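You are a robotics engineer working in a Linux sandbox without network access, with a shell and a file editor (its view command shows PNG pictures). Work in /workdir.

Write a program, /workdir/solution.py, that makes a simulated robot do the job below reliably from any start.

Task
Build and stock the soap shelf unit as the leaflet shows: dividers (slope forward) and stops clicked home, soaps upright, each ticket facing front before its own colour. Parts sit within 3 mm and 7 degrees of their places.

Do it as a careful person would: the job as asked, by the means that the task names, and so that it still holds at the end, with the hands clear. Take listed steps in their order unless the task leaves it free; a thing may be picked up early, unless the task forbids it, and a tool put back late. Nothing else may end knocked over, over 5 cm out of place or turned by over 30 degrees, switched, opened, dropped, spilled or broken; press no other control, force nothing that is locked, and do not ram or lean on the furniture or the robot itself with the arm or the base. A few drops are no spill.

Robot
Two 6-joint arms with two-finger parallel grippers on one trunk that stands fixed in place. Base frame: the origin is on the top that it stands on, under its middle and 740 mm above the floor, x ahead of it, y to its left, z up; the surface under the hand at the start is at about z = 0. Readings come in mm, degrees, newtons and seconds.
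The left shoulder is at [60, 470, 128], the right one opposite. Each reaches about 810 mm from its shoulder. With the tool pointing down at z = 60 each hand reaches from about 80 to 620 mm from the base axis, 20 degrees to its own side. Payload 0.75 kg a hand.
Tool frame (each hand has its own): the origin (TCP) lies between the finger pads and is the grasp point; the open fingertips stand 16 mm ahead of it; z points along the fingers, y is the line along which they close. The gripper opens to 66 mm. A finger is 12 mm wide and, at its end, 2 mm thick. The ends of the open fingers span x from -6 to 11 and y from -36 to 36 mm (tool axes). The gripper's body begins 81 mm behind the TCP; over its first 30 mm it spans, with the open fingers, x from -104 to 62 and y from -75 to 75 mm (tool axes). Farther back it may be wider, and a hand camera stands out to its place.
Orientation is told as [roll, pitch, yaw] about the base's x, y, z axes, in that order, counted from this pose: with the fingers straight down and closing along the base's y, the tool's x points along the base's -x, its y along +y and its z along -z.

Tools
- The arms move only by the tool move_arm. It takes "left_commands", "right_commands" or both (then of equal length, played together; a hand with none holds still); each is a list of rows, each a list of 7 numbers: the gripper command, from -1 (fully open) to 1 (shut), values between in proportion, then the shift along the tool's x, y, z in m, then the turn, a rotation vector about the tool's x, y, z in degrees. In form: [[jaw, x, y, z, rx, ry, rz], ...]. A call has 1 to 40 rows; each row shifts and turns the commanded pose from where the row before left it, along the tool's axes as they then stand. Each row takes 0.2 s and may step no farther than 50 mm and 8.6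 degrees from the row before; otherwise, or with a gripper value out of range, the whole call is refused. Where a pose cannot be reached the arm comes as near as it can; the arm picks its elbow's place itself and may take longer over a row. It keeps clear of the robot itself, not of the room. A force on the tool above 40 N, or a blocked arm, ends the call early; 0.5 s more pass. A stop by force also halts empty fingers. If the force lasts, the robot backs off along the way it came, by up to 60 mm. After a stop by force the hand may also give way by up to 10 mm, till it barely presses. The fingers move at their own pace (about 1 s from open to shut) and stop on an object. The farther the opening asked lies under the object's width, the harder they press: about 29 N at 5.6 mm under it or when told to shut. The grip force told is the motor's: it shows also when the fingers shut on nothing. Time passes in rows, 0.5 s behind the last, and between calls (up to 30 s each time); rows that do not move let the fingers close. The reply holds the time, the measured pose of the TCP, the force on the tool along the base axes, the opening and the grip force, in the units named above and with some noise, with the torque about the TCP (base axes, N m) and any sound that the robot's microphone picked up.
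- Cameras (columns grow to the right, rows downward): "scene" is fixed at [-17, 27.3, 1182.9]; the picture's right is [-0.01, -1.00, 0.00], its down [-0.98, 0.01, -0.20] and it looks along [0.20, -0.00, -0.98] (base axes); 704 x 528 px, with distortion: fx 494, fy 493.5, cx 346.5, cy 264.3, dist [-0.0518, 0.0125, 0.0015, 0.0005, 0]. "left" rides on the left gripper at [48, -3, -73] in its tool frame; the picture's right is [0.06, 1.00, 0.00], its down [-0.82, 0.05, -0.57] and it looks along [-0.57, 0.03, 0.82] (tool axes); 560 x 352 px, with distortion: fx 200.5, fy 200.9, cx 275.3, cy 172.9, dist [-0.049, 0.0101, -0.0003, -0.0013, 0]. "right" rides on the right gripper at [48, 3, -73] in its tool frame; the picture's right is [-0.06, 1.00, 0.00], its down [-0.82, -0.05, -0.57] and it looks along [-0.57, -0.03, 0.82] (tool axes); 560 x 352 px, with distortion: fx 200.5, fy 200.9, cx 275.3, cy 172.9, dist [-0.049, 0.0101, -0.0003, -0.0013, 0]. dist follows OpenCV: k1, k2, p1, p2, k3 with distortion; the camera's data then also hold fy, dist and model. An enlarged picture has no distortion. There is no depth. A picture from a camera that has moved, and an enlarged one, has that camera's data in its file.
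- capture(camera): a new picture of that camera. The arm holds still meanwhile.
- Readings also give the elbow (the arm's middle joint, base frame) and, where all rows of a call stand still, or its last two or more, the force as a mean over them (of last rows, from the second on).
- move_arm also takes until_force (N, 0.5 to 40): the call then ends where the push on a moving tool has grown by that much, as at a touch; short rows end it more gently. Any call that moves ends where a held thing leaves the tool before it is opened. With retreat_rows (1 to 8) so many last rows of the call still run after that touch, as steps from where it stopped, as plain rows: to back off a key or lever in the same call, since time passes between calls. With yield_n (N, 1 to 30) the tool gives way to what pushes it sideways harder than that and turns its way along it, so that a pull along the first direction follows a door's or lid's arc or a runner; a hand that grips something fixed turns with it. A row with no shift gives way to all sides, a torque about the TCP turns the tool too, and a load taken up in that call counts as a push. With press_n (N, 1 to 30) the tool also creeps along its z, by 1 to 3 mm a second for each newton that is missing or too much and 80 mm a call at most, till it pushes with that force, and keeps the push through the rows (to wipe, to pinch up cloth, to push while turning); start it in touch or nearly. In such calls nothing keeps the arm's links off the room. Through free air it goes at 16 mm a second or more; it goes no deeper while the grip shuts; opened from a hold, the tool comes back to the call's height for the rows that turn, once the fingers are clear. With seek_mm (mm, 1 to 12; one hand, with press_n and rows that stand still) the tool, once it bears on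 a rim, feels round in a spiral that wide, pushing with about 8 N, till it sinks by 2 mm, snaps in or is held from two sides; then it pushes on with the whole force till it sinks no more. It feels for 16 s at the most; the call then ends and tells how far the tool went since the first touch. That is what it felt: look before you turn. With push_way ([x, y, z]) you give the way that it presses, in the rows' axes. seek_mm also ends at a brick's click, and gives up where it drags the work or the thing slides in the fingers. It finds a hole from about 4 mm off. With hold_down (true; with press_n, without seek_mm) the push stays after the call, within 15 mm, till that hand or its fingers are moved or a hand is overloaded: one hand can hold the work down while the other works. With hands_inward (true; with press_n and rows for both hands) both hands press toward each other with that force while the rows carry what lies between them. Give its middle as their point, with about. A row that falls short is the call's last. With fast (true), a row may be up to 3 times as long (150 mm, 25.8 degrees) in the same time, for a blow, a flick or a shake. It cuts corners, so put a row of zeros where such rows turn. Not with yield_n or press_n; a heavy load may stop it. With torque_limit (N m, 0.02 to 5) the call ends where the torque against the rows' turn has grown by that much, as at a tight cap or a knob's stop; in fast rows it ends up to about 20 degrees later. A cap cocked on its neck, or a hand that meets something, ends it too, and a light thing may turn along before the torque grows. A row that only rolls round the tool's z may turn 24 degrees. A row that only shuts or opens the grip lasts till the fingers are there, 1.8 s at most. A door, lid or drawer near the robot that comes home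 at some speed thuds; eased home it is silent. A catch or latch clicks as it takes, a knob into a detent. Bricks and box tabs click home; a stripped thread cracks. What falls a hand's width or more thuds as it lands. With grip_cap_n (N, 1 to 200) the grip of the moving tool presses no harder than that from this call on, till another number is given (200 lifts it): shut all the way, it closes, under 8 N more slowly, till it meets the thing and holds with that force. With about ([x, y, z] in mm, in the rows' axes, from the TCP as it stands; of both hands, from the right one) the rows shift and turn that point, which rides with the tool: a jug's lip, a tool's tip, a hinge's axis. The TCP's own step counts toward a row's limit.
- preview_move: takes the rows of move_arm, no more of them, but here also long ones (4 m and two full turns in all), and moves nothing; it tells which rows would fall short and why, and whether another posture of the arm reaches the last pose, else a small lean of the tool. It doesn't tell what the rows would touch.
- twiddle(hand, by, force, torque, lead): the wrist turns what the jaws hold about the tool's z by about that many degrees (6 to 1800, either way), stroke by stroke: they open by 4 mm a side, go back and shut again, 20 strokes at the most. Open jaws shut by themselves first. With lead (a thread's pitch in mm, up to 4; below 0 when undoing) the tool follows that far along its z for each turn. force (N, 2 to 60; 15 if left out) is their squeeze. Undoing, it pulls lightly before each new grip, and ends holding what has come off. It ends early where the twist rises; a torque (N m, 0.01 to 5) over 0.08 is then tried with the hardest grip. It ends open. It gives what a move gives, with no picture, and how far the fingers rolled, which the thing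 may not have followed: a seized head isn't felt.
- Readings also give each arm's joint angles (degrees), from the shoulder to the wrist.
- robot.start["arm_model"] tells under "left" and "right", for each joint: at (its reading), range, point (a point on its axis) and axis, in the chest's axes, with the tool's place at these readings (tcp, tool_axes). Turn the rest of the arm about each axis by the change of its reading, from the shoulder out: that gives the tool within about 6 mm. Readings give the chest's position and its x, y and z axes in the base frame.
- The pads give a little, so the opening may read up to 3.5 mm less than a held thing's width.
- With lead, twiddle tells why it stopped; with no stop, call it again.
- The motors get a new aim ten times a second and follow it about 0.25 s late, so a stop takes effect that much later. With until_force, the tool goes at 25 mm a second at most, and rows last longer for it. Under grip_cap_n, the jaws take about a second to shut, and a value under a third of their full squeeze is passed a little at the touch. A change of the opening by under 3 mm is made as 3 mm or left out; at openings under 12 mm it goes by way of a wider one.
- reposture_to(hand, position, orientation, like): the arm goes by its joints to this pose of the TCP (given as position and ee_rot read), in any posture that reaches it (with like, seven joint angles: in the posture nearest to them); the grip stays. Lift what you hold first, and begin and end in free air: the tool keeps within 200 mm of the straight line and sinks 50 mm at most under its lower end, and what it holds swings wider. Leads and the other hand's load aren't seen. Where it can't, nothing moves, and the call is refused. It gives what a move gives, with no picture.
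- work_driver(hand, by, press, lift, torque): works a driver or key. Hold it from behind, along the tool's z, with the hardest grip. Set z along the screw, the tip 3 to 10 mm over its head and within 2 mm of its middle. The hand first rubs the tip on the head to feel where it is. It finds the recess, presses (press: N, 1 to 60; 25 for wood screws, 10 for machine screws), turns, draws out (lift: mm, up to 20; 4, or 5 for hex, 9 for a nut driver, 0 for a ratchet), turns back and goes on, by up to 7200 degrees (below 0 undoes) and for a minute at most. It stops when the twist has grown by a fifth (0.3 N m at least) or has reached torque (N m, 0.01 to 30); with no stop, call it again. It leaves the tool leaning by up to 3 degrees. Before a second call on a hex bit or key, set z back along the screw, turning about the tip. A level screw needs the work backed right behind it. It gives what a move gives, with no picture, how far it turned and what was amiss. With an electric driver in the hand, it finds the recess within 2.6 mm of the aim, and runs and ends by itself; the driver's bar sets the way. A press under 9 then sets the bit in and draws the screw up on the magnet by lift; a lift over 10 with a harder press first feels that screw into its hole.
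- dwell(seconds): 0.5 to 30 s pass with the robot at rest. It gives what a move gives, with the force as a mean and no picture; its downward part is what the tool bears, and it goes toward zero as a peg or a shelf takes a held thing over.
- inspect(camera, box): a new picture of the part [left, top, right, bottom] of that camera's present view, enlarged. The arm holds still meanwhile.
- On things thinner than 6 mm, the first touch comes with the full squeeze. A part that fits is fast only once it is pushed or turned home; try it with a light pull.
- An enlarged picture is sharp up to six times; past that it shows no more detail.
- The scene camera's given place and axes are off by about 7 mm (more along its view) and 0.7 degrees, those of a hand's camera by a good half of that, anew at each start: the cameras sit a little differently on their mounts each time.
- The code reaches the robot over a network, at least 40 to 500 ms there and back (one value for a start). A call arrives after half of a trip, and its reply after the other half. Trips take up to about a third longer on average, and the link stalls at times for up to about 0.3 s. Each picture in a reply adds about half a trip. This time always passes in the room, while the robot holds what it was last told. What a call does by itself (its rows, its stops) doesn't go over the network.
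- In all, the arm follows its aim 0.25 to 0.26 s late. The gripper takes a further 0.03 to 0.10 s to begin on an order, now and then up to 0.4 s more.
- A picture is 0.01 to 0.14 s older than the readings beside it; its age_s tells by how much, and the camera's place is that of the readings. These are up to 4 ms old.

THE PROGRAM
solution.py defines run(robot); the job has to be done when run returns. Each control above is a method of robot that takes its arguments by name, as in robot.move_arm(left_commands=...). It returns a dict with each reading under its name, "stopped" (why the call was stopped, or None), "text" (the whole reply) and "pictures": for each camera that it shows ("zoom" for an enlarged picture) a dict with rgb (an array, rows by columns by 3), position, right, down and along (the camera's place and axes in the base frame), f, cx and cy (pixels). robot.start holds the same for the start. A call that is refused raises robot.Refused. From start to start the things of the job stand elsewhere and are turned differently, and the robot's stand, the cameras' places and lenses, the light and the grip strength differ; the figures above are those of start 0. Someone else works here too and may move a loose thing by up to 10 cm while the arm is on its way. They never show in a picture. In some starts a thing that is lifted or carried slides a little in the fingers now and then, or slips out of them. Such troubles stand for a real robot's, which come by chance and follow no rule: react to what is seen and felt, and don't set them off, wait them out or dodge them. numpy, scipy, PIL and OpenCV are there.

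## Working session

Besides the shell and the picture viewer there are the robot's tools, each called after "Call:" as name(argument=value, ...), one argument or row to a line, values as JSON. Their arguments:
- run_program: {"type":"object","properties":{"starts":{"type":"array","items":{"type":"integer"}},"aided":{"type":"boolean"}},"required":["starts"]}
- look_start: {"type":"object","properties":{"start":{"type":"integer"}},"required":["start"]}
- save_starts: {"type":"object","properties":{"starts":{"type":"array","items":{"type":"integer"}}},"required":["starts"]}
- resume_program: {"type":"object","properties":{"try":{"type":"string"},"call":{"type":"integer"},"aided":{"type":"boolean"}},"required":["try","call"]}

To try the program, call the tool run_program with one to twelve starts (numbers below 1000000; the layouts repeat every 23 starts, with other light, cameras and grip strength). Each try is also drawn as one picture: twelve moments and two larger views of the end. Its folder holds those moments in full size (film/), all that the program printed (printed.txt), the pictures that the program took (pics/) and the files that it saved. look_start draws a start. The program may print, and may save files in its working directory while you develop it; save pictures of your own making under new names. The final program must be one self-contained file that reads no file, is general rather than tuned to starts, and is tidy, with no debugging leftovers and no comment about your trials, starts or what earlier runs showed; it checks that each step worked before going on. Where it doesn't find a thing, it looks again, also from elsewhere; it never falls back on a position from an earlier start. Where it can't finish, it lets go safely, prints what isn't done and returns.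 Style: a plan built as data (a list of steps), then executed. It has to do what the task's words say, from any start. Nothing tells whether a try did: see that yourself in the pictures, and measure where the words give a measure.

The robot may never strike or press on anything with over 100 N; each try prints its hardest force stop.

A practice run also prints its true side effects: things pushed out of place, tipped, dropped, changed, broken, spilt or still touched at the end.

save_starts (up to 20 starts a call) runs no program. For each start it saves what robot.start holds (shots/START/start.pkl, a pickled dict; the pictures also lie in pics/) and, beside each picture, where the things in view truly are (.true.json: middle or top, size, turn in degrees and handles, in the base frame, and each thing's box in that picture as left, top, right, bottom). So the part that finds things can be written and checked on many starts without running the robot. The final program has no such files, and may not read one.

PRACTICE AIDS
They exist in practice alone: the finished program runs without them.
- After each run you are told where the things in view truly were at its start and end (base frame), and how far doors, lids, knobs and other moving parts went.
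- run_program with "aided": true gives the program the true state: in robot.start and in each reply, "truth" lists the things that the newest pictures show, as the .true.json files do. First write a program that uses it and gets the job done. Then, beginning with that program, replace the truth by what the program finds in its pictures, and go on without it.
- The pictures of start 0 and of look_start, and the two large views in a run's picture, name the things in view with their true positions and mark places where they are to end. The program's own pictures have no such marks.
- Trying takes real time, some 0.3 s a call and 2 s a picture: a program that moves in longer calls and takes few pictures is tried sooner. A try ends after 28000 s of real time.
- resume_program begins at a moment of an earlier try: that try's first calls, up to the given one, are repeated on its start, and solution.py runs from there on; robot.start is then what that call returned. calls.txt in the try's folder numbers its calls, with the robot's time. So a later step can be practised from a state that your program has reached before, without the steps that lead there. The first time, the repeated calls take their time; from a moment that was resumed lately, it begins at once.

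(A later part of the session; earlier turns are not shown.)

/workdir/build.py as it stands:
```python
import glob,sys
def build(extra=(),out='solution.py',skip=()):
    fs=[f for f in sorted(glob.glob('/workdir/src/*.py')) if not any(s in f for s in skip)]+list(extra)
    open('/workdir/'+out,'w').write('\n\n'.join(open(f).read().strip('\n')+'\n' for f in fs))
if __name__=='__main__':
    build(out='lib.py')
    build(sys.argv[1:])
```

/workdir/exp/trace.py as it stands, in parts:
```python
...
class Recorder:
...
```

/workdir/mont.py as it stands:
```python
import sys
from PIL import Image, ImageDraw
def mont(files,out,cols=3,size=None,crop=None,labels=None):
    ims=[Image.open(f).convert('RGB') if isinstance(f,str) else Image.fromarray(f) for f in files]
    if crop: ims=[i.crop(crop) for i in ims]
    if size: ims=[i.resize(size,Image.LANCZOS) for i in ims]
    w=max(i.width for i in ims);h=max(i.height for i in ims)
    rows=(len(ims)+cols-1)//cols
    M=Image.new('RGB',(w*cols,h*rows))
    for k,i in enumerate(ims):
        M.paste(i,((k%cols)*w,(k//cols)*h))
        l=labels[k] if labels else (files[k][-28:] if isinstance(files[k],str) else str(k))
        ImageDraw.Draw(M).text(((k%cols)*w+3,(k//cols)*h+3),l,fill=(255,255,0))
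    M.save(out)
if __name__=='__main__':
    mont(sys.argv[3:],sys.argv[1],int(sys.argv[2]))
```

View /tmp/v.png

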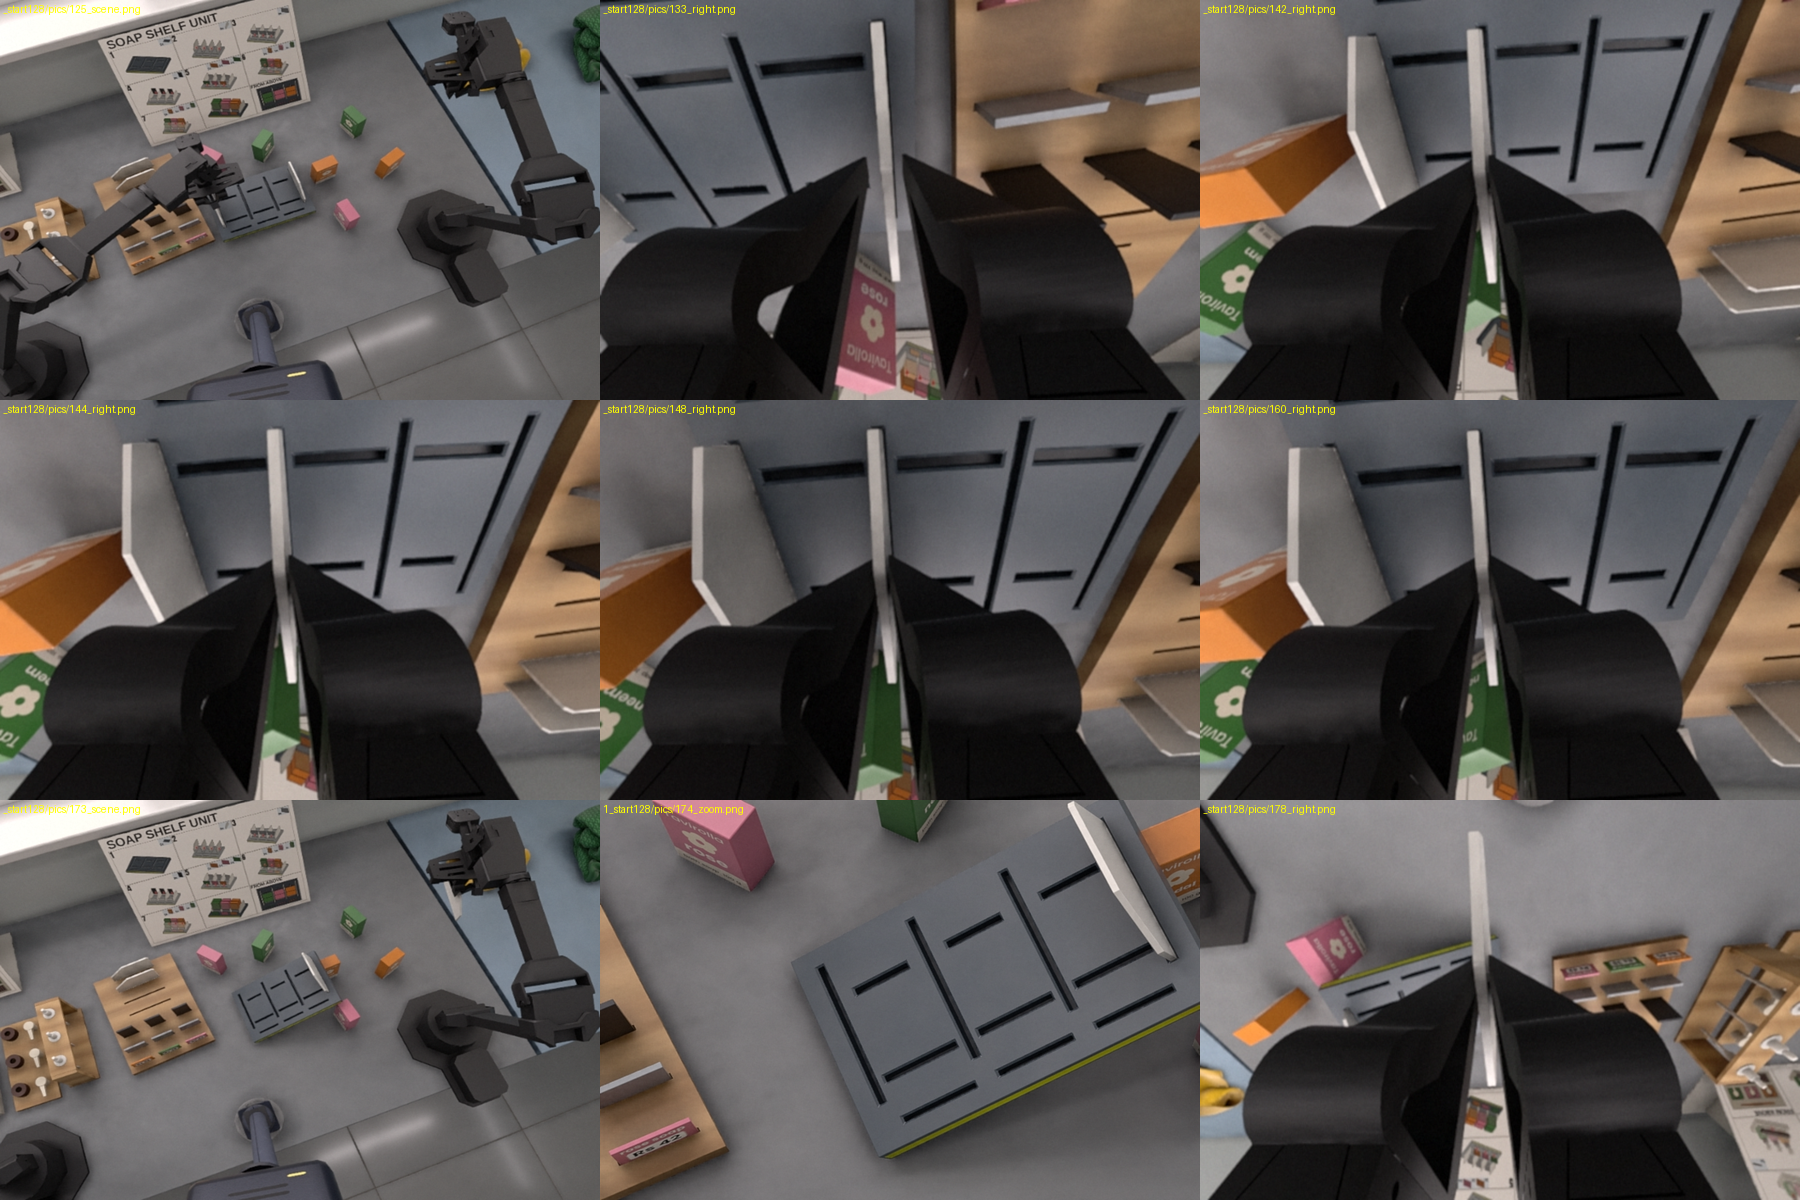

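```bash
cd /workdir; for s in 135 143; do ls runs/041_start$s/pics/*.png | sed 's/.*\///' | sort -n | tail -75 | sed 's/.png//' | tr '\n' ' '; echo; done; cat src/i_planning.py
```

```text
732_zoom 733_scene 734_zoom 735_scene 736_scene 737_scene 738_zoom 739_scene 740_zoom 741_scene 742_scene 744_right 746_right 748_right 755_right 757_right 759_right 761_right 763_right 767_right 769_scene 770_scene 771_zoom 772_scene 773_zoom 774_scene 775_scene 776_scene 777_zoom 778_scene 779_zoom 780_scene 781_scene 782_scene 783_zoom 784_scene 785_zoom 786_scene 787_scene 788_scene 789_zoom 790_scene 791_zoom 792_scene 793_scene 794_scene 795_zoom 796_scene 797_zoom 798_scene 799_scene 800_scene 801_zoom 802_scene 803_zoom 804_scene 805_scene 806_scene 807_zoom 808_scene 809_zoom 810_scene 811_scene 812_scene 813_zoom 814_scene 815_zoom 816_scene 817_scene 818_scene 819_zoom 820_scene 821_zoom 822_scene 823_scene 
667_zoom 668_scene 669_zoom 670_scene 671_scene 672_scene 673_zoom 674_scene 675_zoom 676_scene 677_scene 679_left 681_left 684_left 691_left 693_left 696_left 698_left 700_left 705_left 707_scene 708_scene 709_zoom 710_scene 711_zoom 712_scene 713_scene 714_scene 715_zoom 716_scene 717_zoom 718_scene 719_scene 720_scene 721_zoom 722_scene 723_zoom 724_scene 725_scene 726_scene 727_zoom 728_scene 729_zoom 730_scene 731_scene 732_scene 733_zoom 734_scene 735_zoom 736_scene 737_scene 738_scene 739_zoom 740_scene 741_zoom 742_scene 743_scene 744_scene 745_zoom 746_scene 747_zoom 748_scene 749_scene 750_scene 751_zoom 752_scene 753_zoom 754_scene 755_scene 756_scene 757_zoom 758_scene 759_zoom 760_scene 761_scene 
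# ---------------------------------------------------------------- choosing hands, grips and ways

@dataclass(frozen=True, eq=False)
class Grip:
    """A way to hold a part by its top: the width held, how far down, the openings before and after, the squeeze."""
    yaw: float
    width: float
    depth: float
    approach: float
    release: float
    newtons: float
    cost: float
    tool: np.ndarray = None

    def holds(self, width):
        return max(self.width - 4, 0.7) < width < self.width + 2


@dataclass(frozen=True, eq=False)
class Place:
    """Where a part is to be put, in any one of some rests. It comes in by the points of its way (x, z)
    and is lined up at the second; where it is held up, it is tried at further offsets (x, y)."""
    holder: str
    pose: np.ndarray
    way: tuple
    offsets: tuple
    rests: tuple = (HERE,)


@dataclass(frozen=True, eq=False)
class Hop:
    part: Part
    side: str
    grip: Grip
    place: Place
    rest: np.ndarray
    cost: float

    @property
    def goal(self):
        return self.place.pose @ self.rest


def cheapest(hops):
    return min(filter(None, hops), key=lambda hop: hop.cost, default=None)


def spot_of(place):
    return (place.holder, *np.round(place.pose[:2, 3]))


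TILTS = (-32, -24, -16, -10, -5, 0, 5, 10, 16, 24, 32, 40)
RIGHTING_TILTS = (-90, -70, -55, -45, 50, 60, 70, 90)
EITHER_FACE = (HERE, flat(0, 0, 180))
ONTO_TABLE = ((0, 40), (0, 16), (0, 0)), ((0, 0),)


@functools.cache
def grips_for(shape):
    """Grips on a part's top: across a plate's faces, or either way across a soap, which is squeezed gently.
    The steep grips near a soap's middle serve both while it lies and when it has been stood up."""
    if shape.kind == "soap":
        wide = Grip(0, shape.length, 17, WIDEST, shape.length + 5, 11, 0)
        narrow = Grip(90, shape.thickness, 17, 48, shape.thickness + 7, 11, 0.6)
        shallow = replace(wide, depth=6, approach=61, release=shape.length + 3, cost=2)
        pinch = replace(shallow, depth=4, approach=59, cost=8)
        steep = [replace(kind, depth=33, release=kind.approach, cost=12) for kind in (wide, narrow)]
        kinds = [*itertools.product((wide, shallow, pinch, narrow), TILTS), *itertools.product(steep, RIGHTING_TILTS)]
    else:
        kinds = itertools.product([Grip(90, shape.thickness, 22 if shape is DIVIDER else 14, 16, 13, 200, 0)], TILTS)
    # Leaned away from its camera, the hand sees no side of what it holds.
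    blindness = 0.9 if shape.kind == "soap" else 0.3
    return [replace(kind, tool=tool_at((shape.height - kind.depth) * UP, kind.yaw + about, tilt) @ frame(-PINCH),
                    cost=kind.cost + (tilt / 16) ** 2 + min(max(-tilt, 0) / 5, 3) * blindness)
            for kind, tilt in kinds for about in (0, 180)]


def posture_cost(arm, tool, rise, firm):
    """How ill a tool frame, and the same one raised, suits an arm; inf beyond its reach.
    A stretched arm pushes askew, which counts where the push has to be firm."""
    span = max(arm.span(tool) + 4, arm.span(raised(tool, rise)))
    if span > arm.LONGEST:
        return np.inf
    q = arm.survey.joints(arm.side, tool)
    spare = min(np.min(q - JOINT_LOW), np.min(JOINT_HIGH - q), q[4] - 20)
    stretch = (max(span - 570, 0) / 25) ** 2 + firm * (max(arm.span(tool) - 545, 0) / 11) ** 2
    return np.inf if spare < 6 else stretch + max(25 - spare, 0) / 15 + (q[5] / 150) ** 2


def crowding_cost(obstacles, tool, opening, leeway=0.0):
    """How near the hand comes to other things; inf where it would do more than brush them with a fingertip,
    or where the rest of it would use up more than some leeway of its margins."""
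    tips = obstacles.clearance(moved(tool, fingers(opening, FINGER[:1])), 5.0)
    rest = obstacles.clearance(moved(tool, fingers(opening, FINGER[1:])), 12.0) - 4
    body = obstacles.clearance([(solid, tool) for solid in HAND_BODY], 24.0) - 8
    if min(tips + 3, rest + leeway, body + leeway) < 0:
        return np.inf
    return 4 * (1 - min(tips / 5, tips, rest / 8, body / 16)) ** 2


class Planner:
    """Chooses the next carry toward a place: straight there, or to a halt from which it can be gripped anew."""

    RELAY = 7.0

    def __init__(self, room):
        self.room = room
        self.mishaps = collections.Counter()

    def costs(self, part, pose, rise, taking, firm=False):
        """The cost of each hand and grip that a part is or could be in, while it stands at a frame in the room."""
        obstacles, costs, held = self.room.obstacles(part), {}, part.holder in SIDES
        sides, grips = ([part.holder], [self.room.arms[part.holder].grip]) if held else (SIDES, grips_for(part.shape))
        for side, grip in itertools.product(sides, grips):
            tool = pose @ grip.tool
            cost = posture_cost(self.room.arms[side], tool, rise, firm)
            if cost < np.inf:
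                cost += crowding_cost(obstacles, tool, grip.approach if taking else grip.release, 3.0 * held)
            if cost < np.inf:
                costs[side, grip] = cost + grip.cost / 2
        return costs

    def arrivals(self, part, place, firm=False):
        """The costs at a place, for each of its rests. A part that needs no firm push is let go just above it."""
        pose = raised(self.room.frame_of(place.holder) @ place.pose, 0 if firm else place.way[-1][1])
        return [self.costs(part, pose @ rest, place.way[1][1], False, firm) for rest in place.rests]

    def best_hop(self, part, place, departures, arrivals):
        """The cheapest carry in a hand and grip that serve at both ends. Those that have met with trouble cost more."""
        hops = []
        for rest, costs in zip(place.rests, arrivals):
            for side, grip in (key for key in costs if key in departures):
                mishaps = self.mishaps[part, side] + self.mishaps[side, grip]
                cost = departures[side, grip] + costs[side, grip] + 3 * mishaps
                hops.append(Hop(part, side, grip, place, rest, cost))
        return cheapest(hops)

    def free_spots(self, part):
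        """The best few spots of the table, between the arms, on which a part has room."""
        obstacles, worth = Obstacles(self.room.bodies(without=part) + self.room.surroundings), {}
        for x, y in itertools.product(range(110, 260, 25), range(-330, 121, 30)):
            room = obstacles.clearance(placed(part.shape, flat(x, y)), 45.0)
            if room > 14:
                worth[x, y] = room - abs(y) / 6 - abs(x - 150) / 10
        spots = []
        for spot in sorted(worth, key=worth.get, reverse=True):
            if len(spots) < 5 and all(math.dist(spot, other) > 45 for other in spots):
                spots.append(spot)
        return spots

    def halts_for(self, part, slots):
        """Where a part can be gripped anew: a plate in a free slot, a soap on the table."""
        if part.shape.kind != "soap":
            return slots
        return [Place("table", flat(*spot, yaw), *ONTO_TABLE, EITHER_FACE)
                for spot in self.free_spots(part) for yaw in (0, 90)]

    def beds_for(self, part):
        """Where a soap that lies awkwardly has room to be laid anew."""
        obstacles = Obstacles(self.room.bodies(without=part) + self.room.surroundings)
        lie = shifted(part.pose, apply(part.pose, part.shape.middle) * (-1, -1, 0))
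        beds = [flat(*spot, yaw) for spot in self.free_spots(part) for yaw in range(0, 360, 45)]
        return [Place("table", bed, *ONTO_TABLE, (lie,))
                for bed in beds if obstacles.clearance(placed(part.shape, bed @ lie), 9) > 8]

    def relay(self, part, departures, halts, arrivals):
        """The first carry of the cheapest way, by one of the halts, to one of the places whose costs are given."""
        hops = []
        for halt in halts:
            if first := self.best_hop(part, halt, departures, self.arrivals(part, halt)):
                onward = self.costs(part, self.room.frame_of(halt.holder) @ first.goal, 15, True)
                second = cheapest(self.best_hop(part, place, onward, costs) for place, costs in arrivals.items())
                hops.append(second and replace(first, cost=first.cost + second.cost + self.RELAY))
        return cheapest(hops)

    def next_hop(self, parts, place, slots):
        """The first carry of the cheapest way to bring one of the parts to a place."""
        departures = {part: self.costs(part, self.room.pose_of(part), 15, True) for part in parts}
        arrivals = {part: self.arrivals(part, place, part.shape.clicks) for part in parts}
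        hop = cheapest(self.best_hop(part, place, departures[part], arrivals[part]) for part in parts if part.upright)
        if not hop or hop.cost > self.RELAY:
            relays = [self.relay(part, departures[part], self.halts_for(part, slots), {place: arrivals[part]})
                      for part in parts]
            hop = cheapest([hop] + relays)
        for part in parts:
            if not (hop or part.upright):
                stands = {halt: self.arrivals(part, halt) for halt in self.halts_for(part, slots)}
                hop = self.relay(part, departures[part], self.beds_for(part), stands)
        if not hop:
            raise Trouble("no hand reaches both the part and its place")
        return hop

    def onward_hop(self, arm, place, slots):
        """The best carry for a part already in a hand, if any: to its place, or else to a halt."""
        part, hops = arm.load, []
        for each in [place] + self.halts_for(part, slots):
            arrivals = self.arrivals(part, each, each is place and part.shape.clicks)
            surplus = self.RELAY * (each is not place) + 5 * self.mishaps[part, spot_of(each)]
            hops.append(self.best_hop(part, each, {(arm.side, arm.grip): surplus}, arrivals))
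        return cheapest(hops)

    def side_view(self, arm):
        """Joint angles, if any, at which a parked hand sees the face of the plate in the other, well clear of all."""
        other, views = self.room.partner(arm), []
        plate = self.room.pose_of(other.load)
        for bearing, away in itertools.product(range(0, 360, 10), (150, 200, 250, 300)):
            heading = flat(*plate[:2, 3], bearing)
            tool, facing = heading @ tool_at((-away, 0, 140 + away / 3), 0, 45), abs(heading[:3, 0] @ plate[:3, 0])
            if facing > 0.4 and (cost := posture_cost(arm, tool, 0, False)) < np.inf:
                views.append((cost + away / 100 + 3 / facing, arm.joints(tool)))
        obstacles = Obstacles(self.room.obstacles().bodies + other.bodies(other.q))
        for _, q in sorted(views, key=lambda view: view[0]):
            way = np.linspace(q, arm.q, 10, endpoint=False)
            if all(obstacles.clearance(arm.bodies(each), 41) > 40 for each in way):
                return q
        return None

    def route(self, arm, goal):
        """Joint angles up, across as low as is clear of everything, and down to a tool frame."""
        obstacles, start = self.room.obstacles(), arm.tool
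        bodies = hand(max(arm.width, arm.opening)) + self.room.bodies_on(arm.side)
        heights = [apply(tool, arm.point)[2] for tool in (start, goal)]
        best = (-np.inf, None)
        lowest = min(heights) if distance(start, goal) < 80 else max(min(heights), SOAPS["green"].height + 20)
        for level in np.arange(lowest, max(*heights, 220) + 30, 15):
            up, over = (raised(tool, max(level - height, 0)) for tool, height in zip((start, goal), heights))
            a, b = arm.joints(up), arm.joints(over)
            count = int(max(distance(up, over) / 15, np.abs(b - a).max() / 8)) + 1
            room = 18.0
            for q in np.linspace(a, b, count + 1):
                tool = self.room.survey.tool(arm.side, q)
                room = min(obstacles.clearance(moved(tool, bodies), room), apply(tool, arm.point)[2] - 10)
                if room <= best[0]:
                    break
            if room > best[0] + 1:
                best = (room, arm.line([up], 20) + [a, b, b] + arm.line([goal], 25, over))
            if best[0] >= 17:
                break
        return best[1]
```

```bash
cd /workdir; python3 - <<'E'
from mont import mont
d='runs/041_start135/pics/'
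mont([d+f+'.png' for f in ['742_scene','748_right','755_right','757_right','759_right','761_right','763_right','767_right','769_scene']],'/tmp/v.png',3,size=(600,400))
d='runs/041_start143/pics/'
mont([d+f+'.png' for f in ['677_scene','684_left','691_left','693_left','696_left','698_left','700_left','705_left','707_scene']],'/tmp/v2.png',3,size=(600,400))
E
```

```text
(no output)
```

View /tmp/v.png

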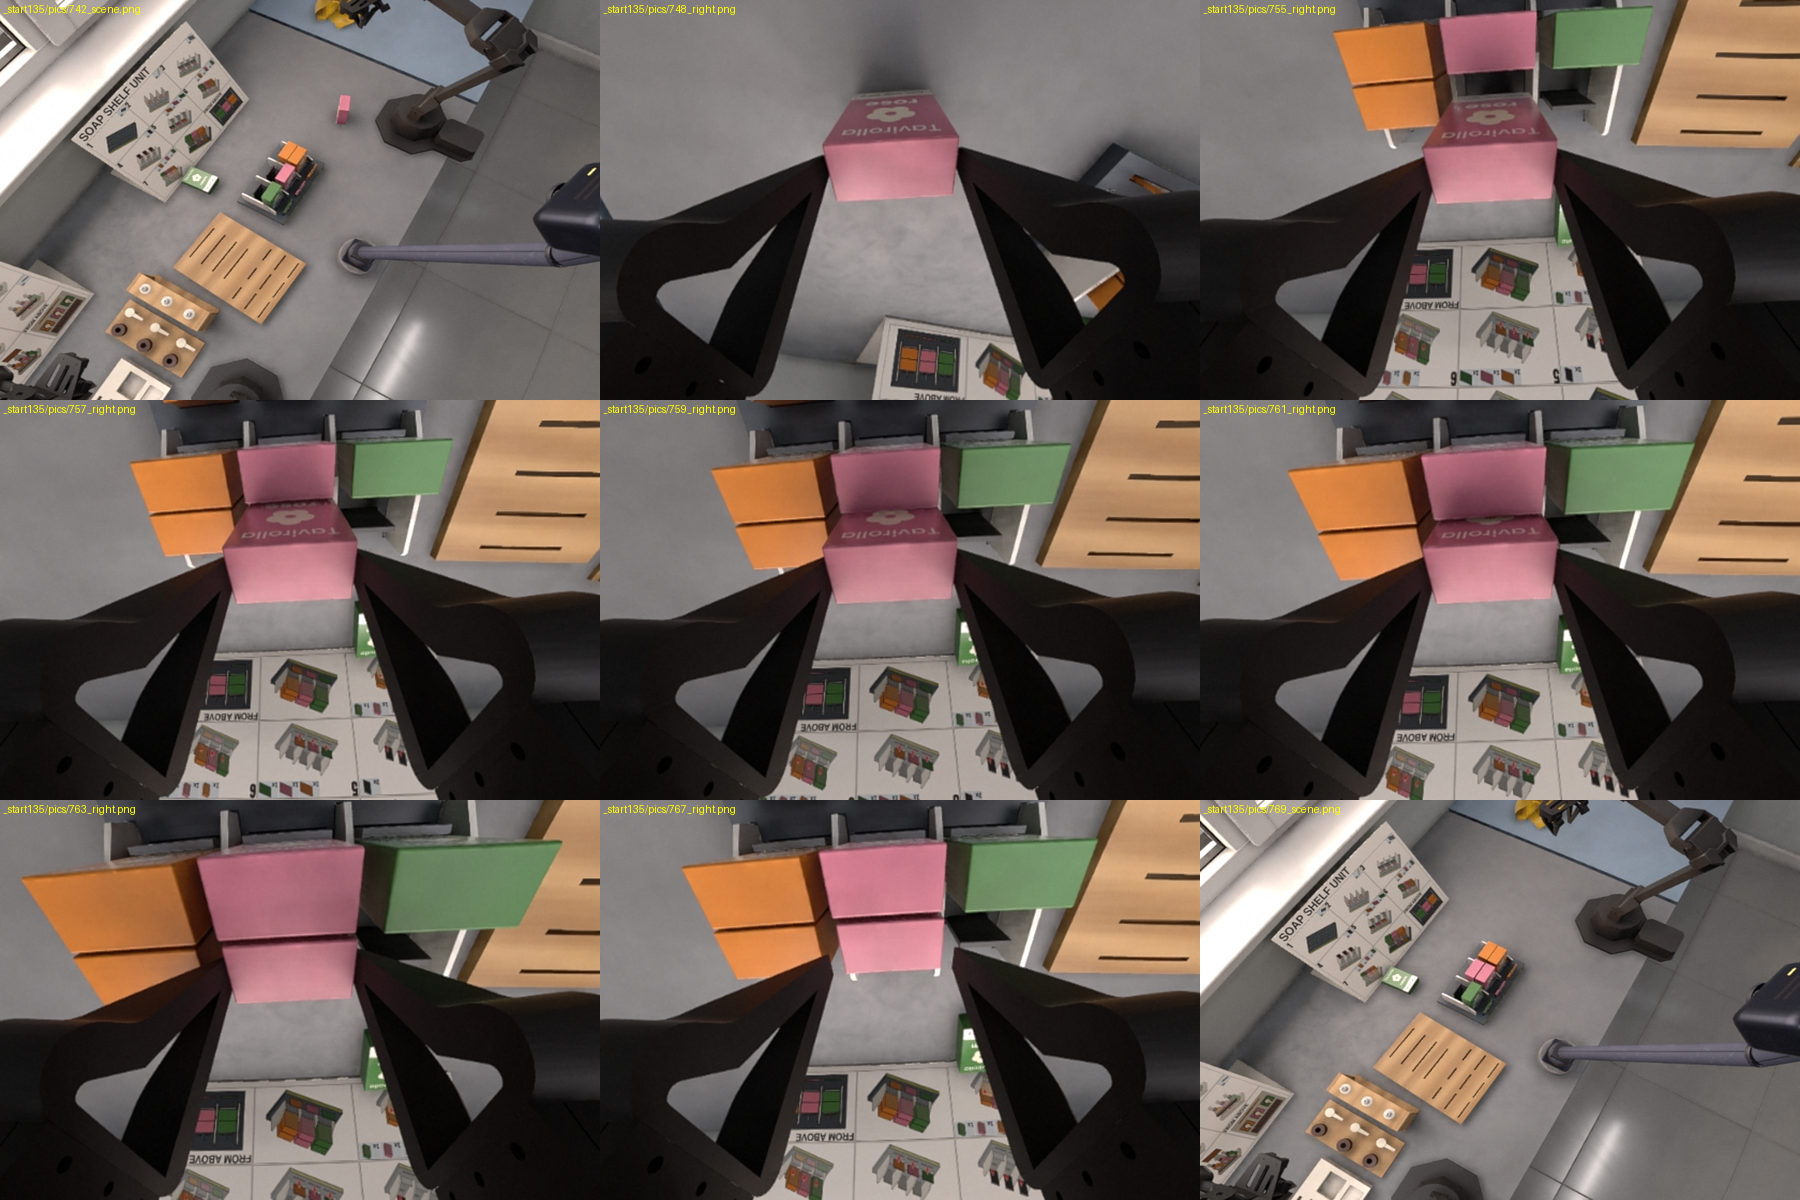

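View /tmp/v2.png

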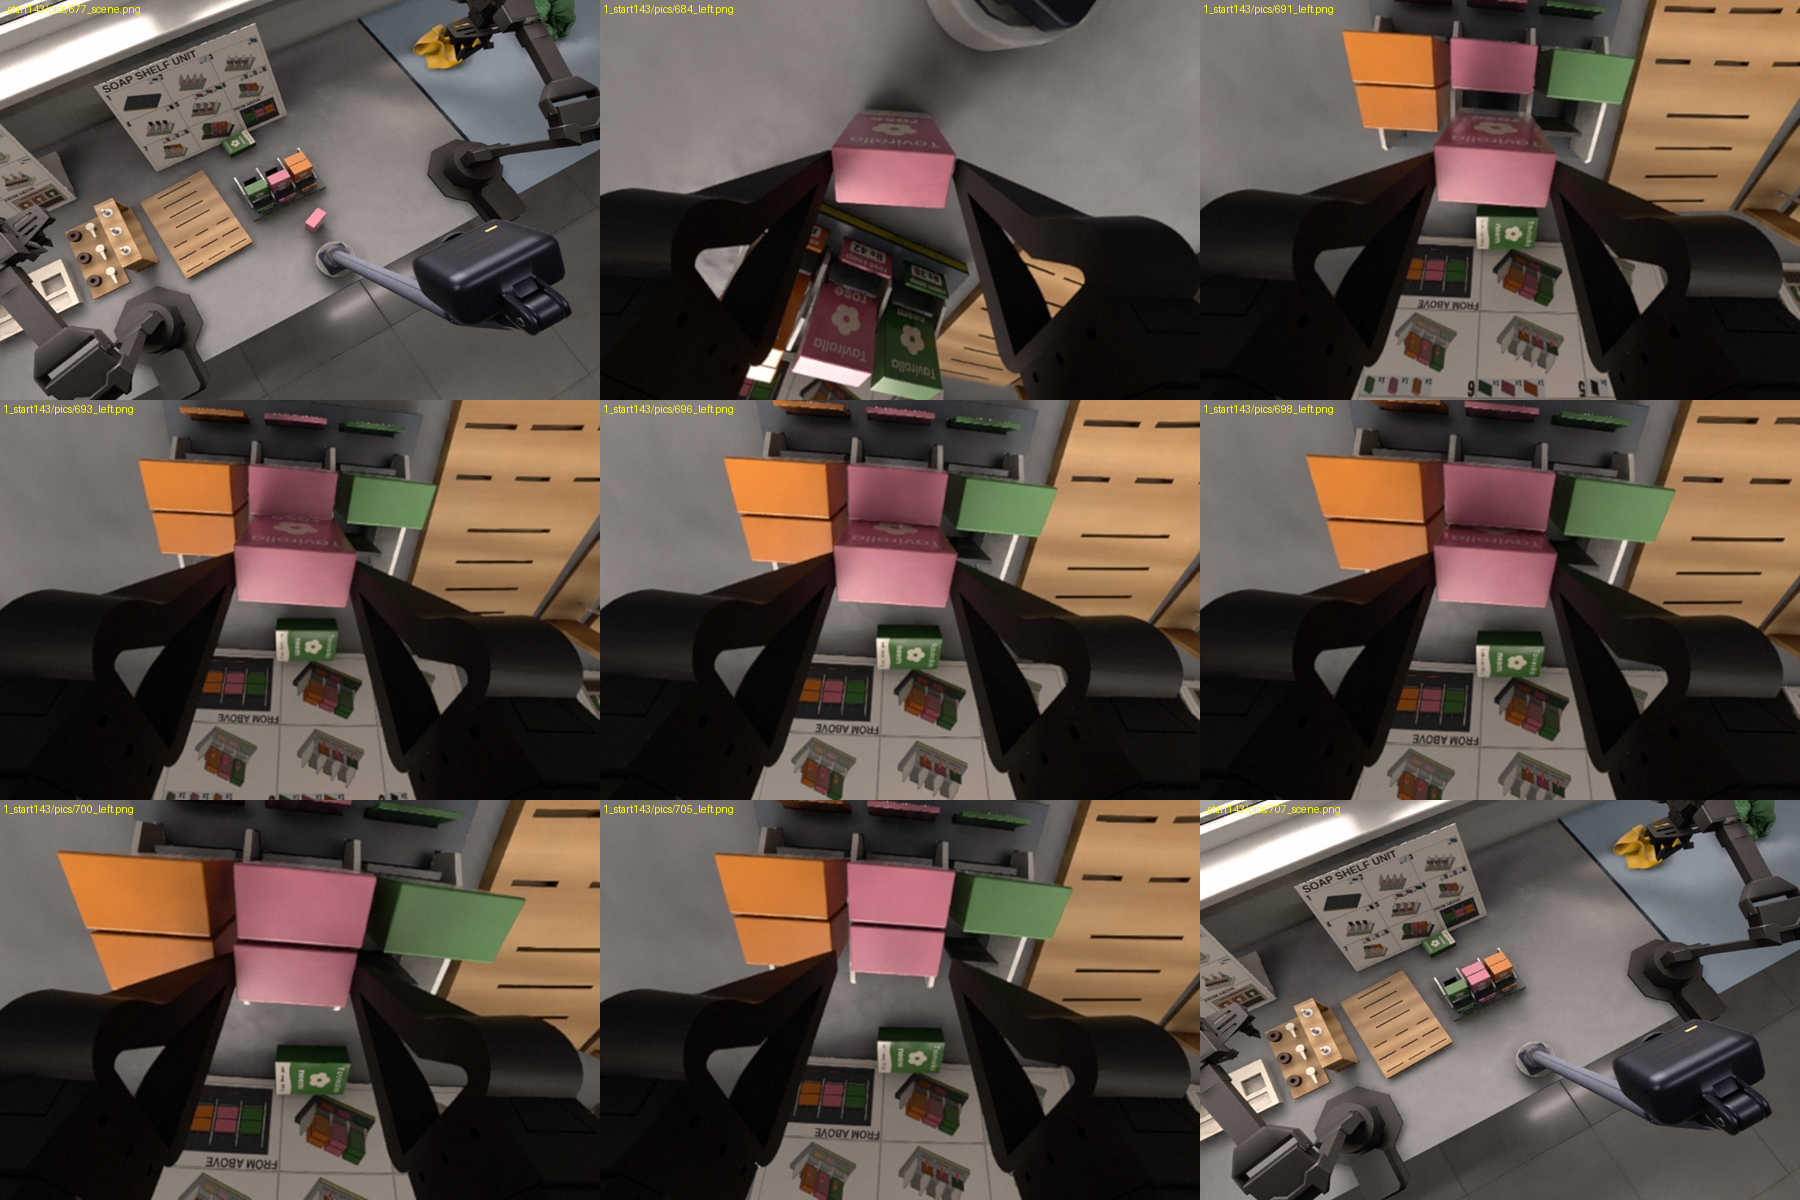

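```bash
cd /workdir; for s in 135 143; do ls runs/041_start$s/pics/*.png | sed 's/.*\///' | sort -n | tail -210 | head -125 | sed 's/.png//; s/_scene/s/; s/_zoom/z/; s/_right/R/; s/_left/L/' | tr '\n' ' '; echo; done
```

```text
425L 427L 429L 435L 437L 440L 445s 448R 450R 452R 459R 461R 464R 469R 470s 473L 475L 477L 487L 489L 492L 497L 498s 500L 502L 505L 512L 514L 518L 522L 526R 527z 529R 530z 532R 533z 535s 537R 539R 541R 548R 550R 552R 554R 556R 563R 566s 568R 570R 572R 579R 581R 583R 585R 587R 592R 595s 597R 599R 602R 609R 611R 614R 616R 618R 623R 625s 627R 629R 631R 639R 641R 643R 645R 647R 651R 653s 655R 657R 660R 671s 672z 673s 674z 675s 677R 679s 681R 682s 684R 685s 687R 689s 690z 691s 692z 693s 694s 695s 696z 697s 698z 699s 700s 701s 702z 703s 704z 705s 706s 707s 708z 709s 710z 711s 712s 713s 714z 715s 716z 717s 718s 719s 720z 721s 
368L 374s 376L 378L 380L 386L 388L 393L 397L 398s 400L 402L 404L 410L 412L 415L 420L 421s 423L 425L 427L 434L 436L 439L 444L 447R 448z 450R 451z 453R 454z 456s 458R 460R 462R 469R 471R 475R 477R 480R 486R 488s 490R 492R 494R 502R 504R 507R 509R 512R 517R 519s 521R 523R 526R 532R 534R 536R 538R 540R 544R 547s 549R 551R 553R 565s 566z 567s 568z 569s 570z 571s 573R 575R 577R 583R 585R 587R 589R 591R 596R 598s 600R 602R 604R 617s 618z 619s 620z 621s 622z 623s 624s 625z 626s 627z 628s 629s 630s 631z 632s 633z 634s 635s 636s 637z 638s 639z 640s 641s 642s 643z 644s 645z 646s 647s 648s 649z 650s 651z 652s 653s 654s 655z 656s 
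```

```bash
cd /workdir; python3 - <<'E'
from mont import mont
d='runs/041_start135/pics/';e='runs/041_start143/pics/'
mont([d+f+'.png' for f in ['655_right','660_right','671_scene','677_right']]+[e+f+'.png' for f in ['549_right','553_right','565_scene','598_scene','600_right','602_right','604_right','617_scene']],'/tmp/v.png',4,size=(480,320))
E
tail -n +480 runs/041_start143/calls.txt | head -62 | awk '{printf "%s:%s:%s ", $1,$2,substr($4,1,4)} END{print ""}';  tail -n +535 runs/041_start135/calls.txt | head -62 | awk '{printf "%s:%s:%s ", $1,$2,substr($4,1,4)} END{print ""}'
```

```text
480:904.3:move 481:904.8:capt 482:906.3:move 483:909.2:move 484:910.6:move 485:912.6:move 486:918.9:move 487:919.3:capt 488:921.5:move 489:922.0:capt 490:924.5:move 491:925.0:capt 492:928.1:move 493:928.6:capt 494:931.0:move 495:931.5:capt 496:933.3:move 497:934.8:move 498:937.4:move 499:937.9:capt 500:944.5:move 501:945.1:capt 502:953.0:move 503:953.4:capt 504:955.3:move 505:955.8:capt 506:958.1:move 507:958.6:capt 508:960.1:move 509:961.3:move 510:963.5:move 511:964.8:move 512:966.8:move 513:970.1:move 514:971.5:move 515:972.9:move 516:974.5:move 517:980.4:move 518:981.6:repo 519:982.1:capt 520:982.8:insp 521:984.6:capt 522:985.3:insp 523:986.2:capt 524:988.2:insp 525:989.2:capt 526:995.5:move 527:996.0:capt 528:997.9:move 529:998.4:capt 530:1000.7:move 531:1001.1:capt 532:1002.6:move 533:1004.8:move 534:1006.1:move 535:1008.1:move 536:1013.3:move 537:1013.8:capt 538:1016.5:move 539:1016.9:capt 540:1019.6:move 541:1020.1:capt 
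535:892.2:capt 536:894.1:move 537:894.3:capt 538:896.6:move 539:896.8:capt 540:899.4:move 541:899.5:capt 542:905.0:move 543:905.2:capt 544:910.2:move 545:911.1:move 546:912.5:move 547:914.6:move 548:914.8:capt 549:920.4:move 550:920.6:capt 551:926.9:move 552:927.1:capt 553:928.6:move 554:928.8:capt 555:929.9:move 556:931.6:move 557:931.9:capt 558:932.9:move 559:933.9:move 560:936.4:move 561:937.5:move 562:939.2:move 563:943.7:move 564:943.9:capt 565:945.9:move 566:946.1:capt 567:947.7:move 568:949.4:move 569:949.6:capt 570:951.9:move 571:952.1:capt 572:954.1:move 573:954.3:capt 574:955.7:move 575:956.6:move 576:957.9:move 577:960.0:move 578:960.2:capt 579:966.4:move 580:966.6:capt 581:973.1:move 582:973.3:capt 583:974.8:move 584:975.0:capt 585:976.9:move 586:977.1:capt 587:978.4:move 588:979.3:move 589:980.2:move 590:982.1:move 591:983.2:move 592:985.0:move 593:991.7:move 594:991.9:capt 595:994.2:move 596:994.4:capt 
```

View /tmp/v.png

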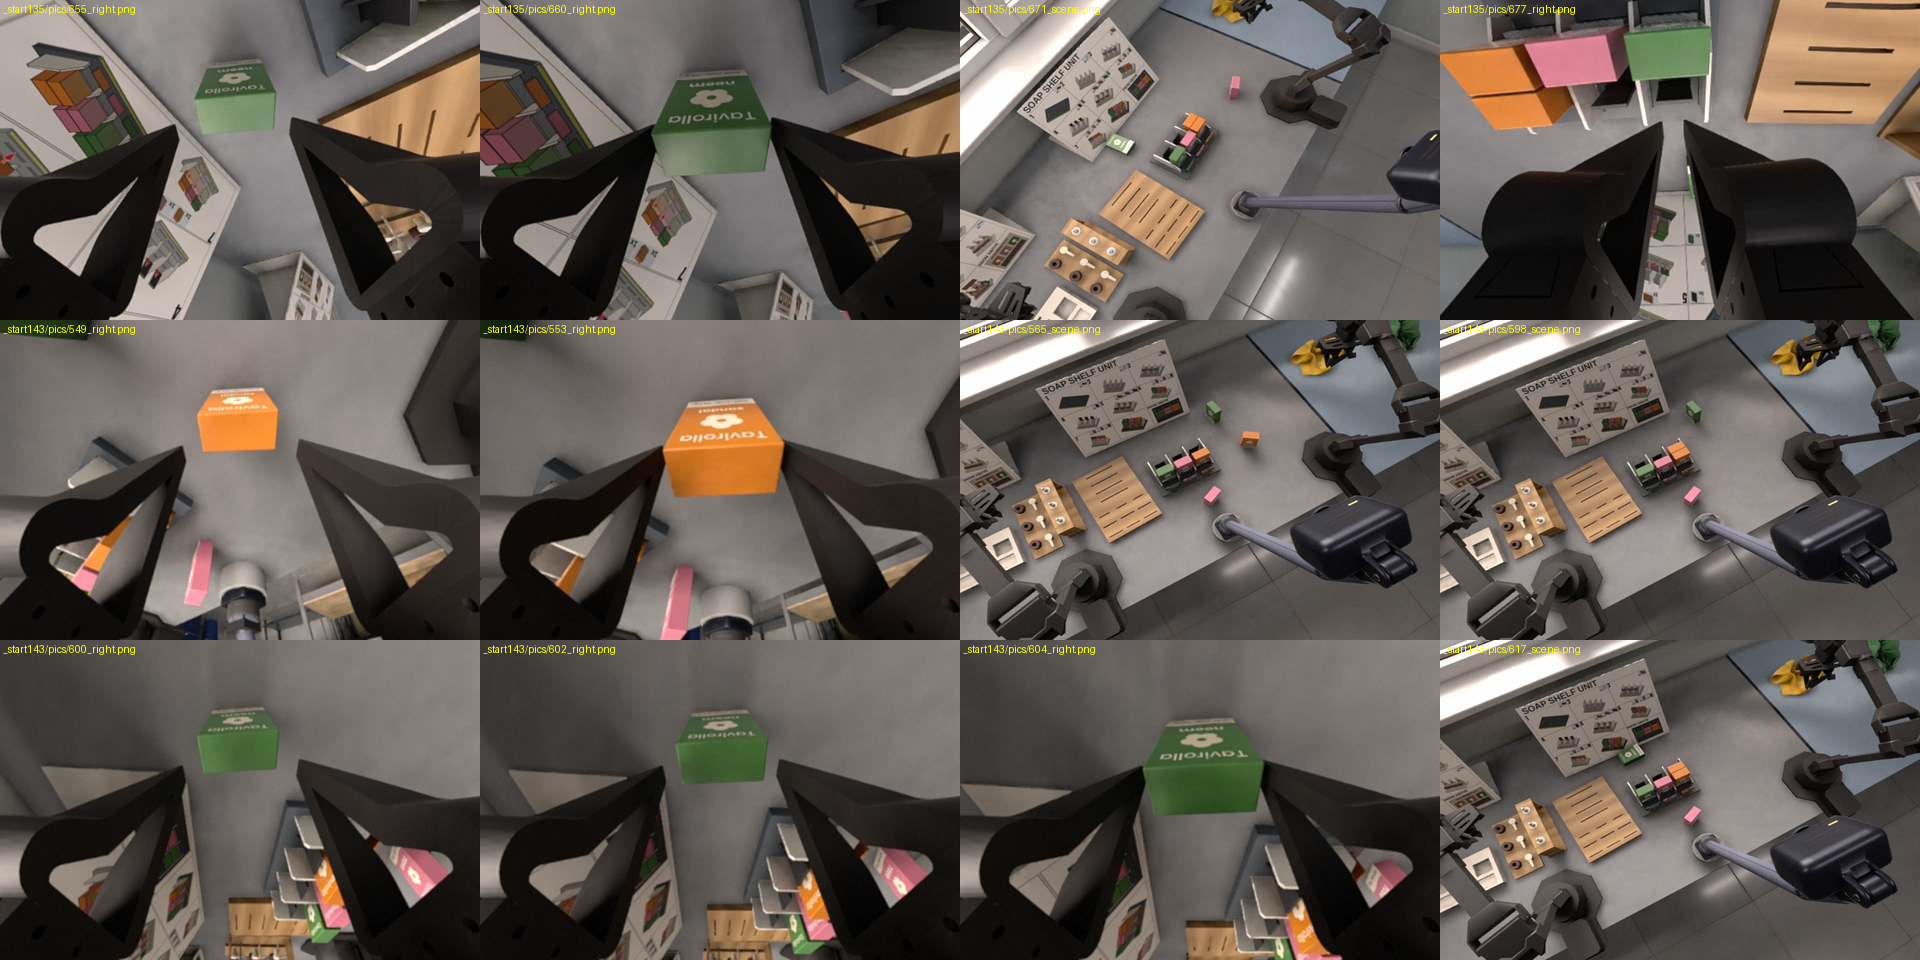

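```bash
cd /workdir; rm -rf /tmp/src_run41; cp -r src /tmp/src_run41; cat > /tmp/limit.py <<'E'
_add0=Recorder._add
def _add1(s,name,k,r):
    _add0(s,name,k,r)
    if _STATE['n']>=146: raise KeyError('limit')
Recorder._add=_add1
E
python3 build.py exp/trace.py /tmp/limit.py
```

```text
(no output)
```

Call:
run_program(
  starts=[128],
)

```text
start 128: the program ran to its end; ended at 265 s after 146 calls; force stops 0; side effects: soaps divider2 is still touched; picture: runs/043_start128/film.png
truly, at the start (base frame, mm): green price ticket middle [230.0, 127.0, 23.0], turned -84.0 degrees; green soap carton middle [407.0, -386.0, 42.0], turned -163.0 degrees; green soap carton middle [416.0, -159.0, 42.0], turned -49.0 degrees; pink price ticket middle [236.0, 64.0, 23.0], turned -84.0 degrees; pink soap carton middle [168.0, -265.0, 42.0], turned -171.0 degrees; pink soap carton middle [420.0, -34.0, 42.0], turned -142.0 degrees; orange price ticket middle [223.0, 191.0, 23.0], turned -84.0 degrees; orange soap carton middle [300.0, -266.0, 42.0], turned -84.0 degrees; orange soap carton middle [262.0, -416.0, 42.0], turned 111.0 degrees; divider middle [359.0, 141.0, 35.0], turned -174.0 degrees; divider middle [395.0, 144.0, 35.0], turned -174.0 degrees; divider middle [431.0, 148.0, 35.0], turned -174.0 degrees; divider middle [467.0, 152.0, 35.0], turned -174.0 degrees; front stop middle [263.0, 195.0, 23.0], turned -84.0 degrees; back stop middle [310.0, 200.0, 36.0], turned -84.0 degrees; front stop middle [270.0, 131.0, 23.0], turned -84.0 degrees
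truly, at the end (base frame, mm): green price ticket middle [228.0, 127.0, 23.0], turned -84.0 degrees; green soap carton middle [407.0, -386.0, 42.0], turned -163.0 degrees; green soap carton middle [416.0, -159.0, 42.0], turned -49.0 degrees; pink price ticket middle [235.0, 64.0, 23.0], turned -84.0 degrees; pink soap carton middle [168.0, -265.0, 42.0], turned -171.0 degrees; pink soap carton middle [420.0, -34.0, 42.0], turned -142.0 degrees; orange price ticket middle [222.0, 191.0, 23.0], turned -84.0 degrees; orange soap carton middle [300.0, -266.0, 42.0], turned -84.0 degrees; orange soap carton middle [262.0, -416.0, 42.0], turned 111.0 degrees; divider middle [292.0, -196.0, 38.0], turned -90.0 degrees; divider middle [292.0, -132.0, 38.0], turned -90.0 degrees; divider middle [292.0, -4.0, 43.0], turned -90.0 degrees; divider middle [465.0, 152.0, 35.0], turned -174.0 degrees; front stop middle [262.0, 195.0, 23.0], turned -84.0 degrees; back stop middle [308.0, 200.0, 36.0], turned -84.0 degrees; front stop middle [268.0, 131.0, 23.0], turned -84.0 degrees
ions))
              ~~~~~~~~~~~~~~~~~~~^^^^^^^^^^^^^^^^^^^^^^^^^^^^^^^^^^^^^^^^^^^^^^^^^^^^^^^^^^^^^^^^
  File "solution.py", line 2251, in g
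    r=f(**k);_STATE['n']+=1;s._add(name,k,r);return r
                            ~~~~~~^^^^^^^^^^
  File "solution.py", line 2311, in _add1
    if _STATE['n']>=146: raise KeyError('limit')
                         ^^^^^^^^^^^^^^^^^^^^^^^
KeyError: 'limit'
```

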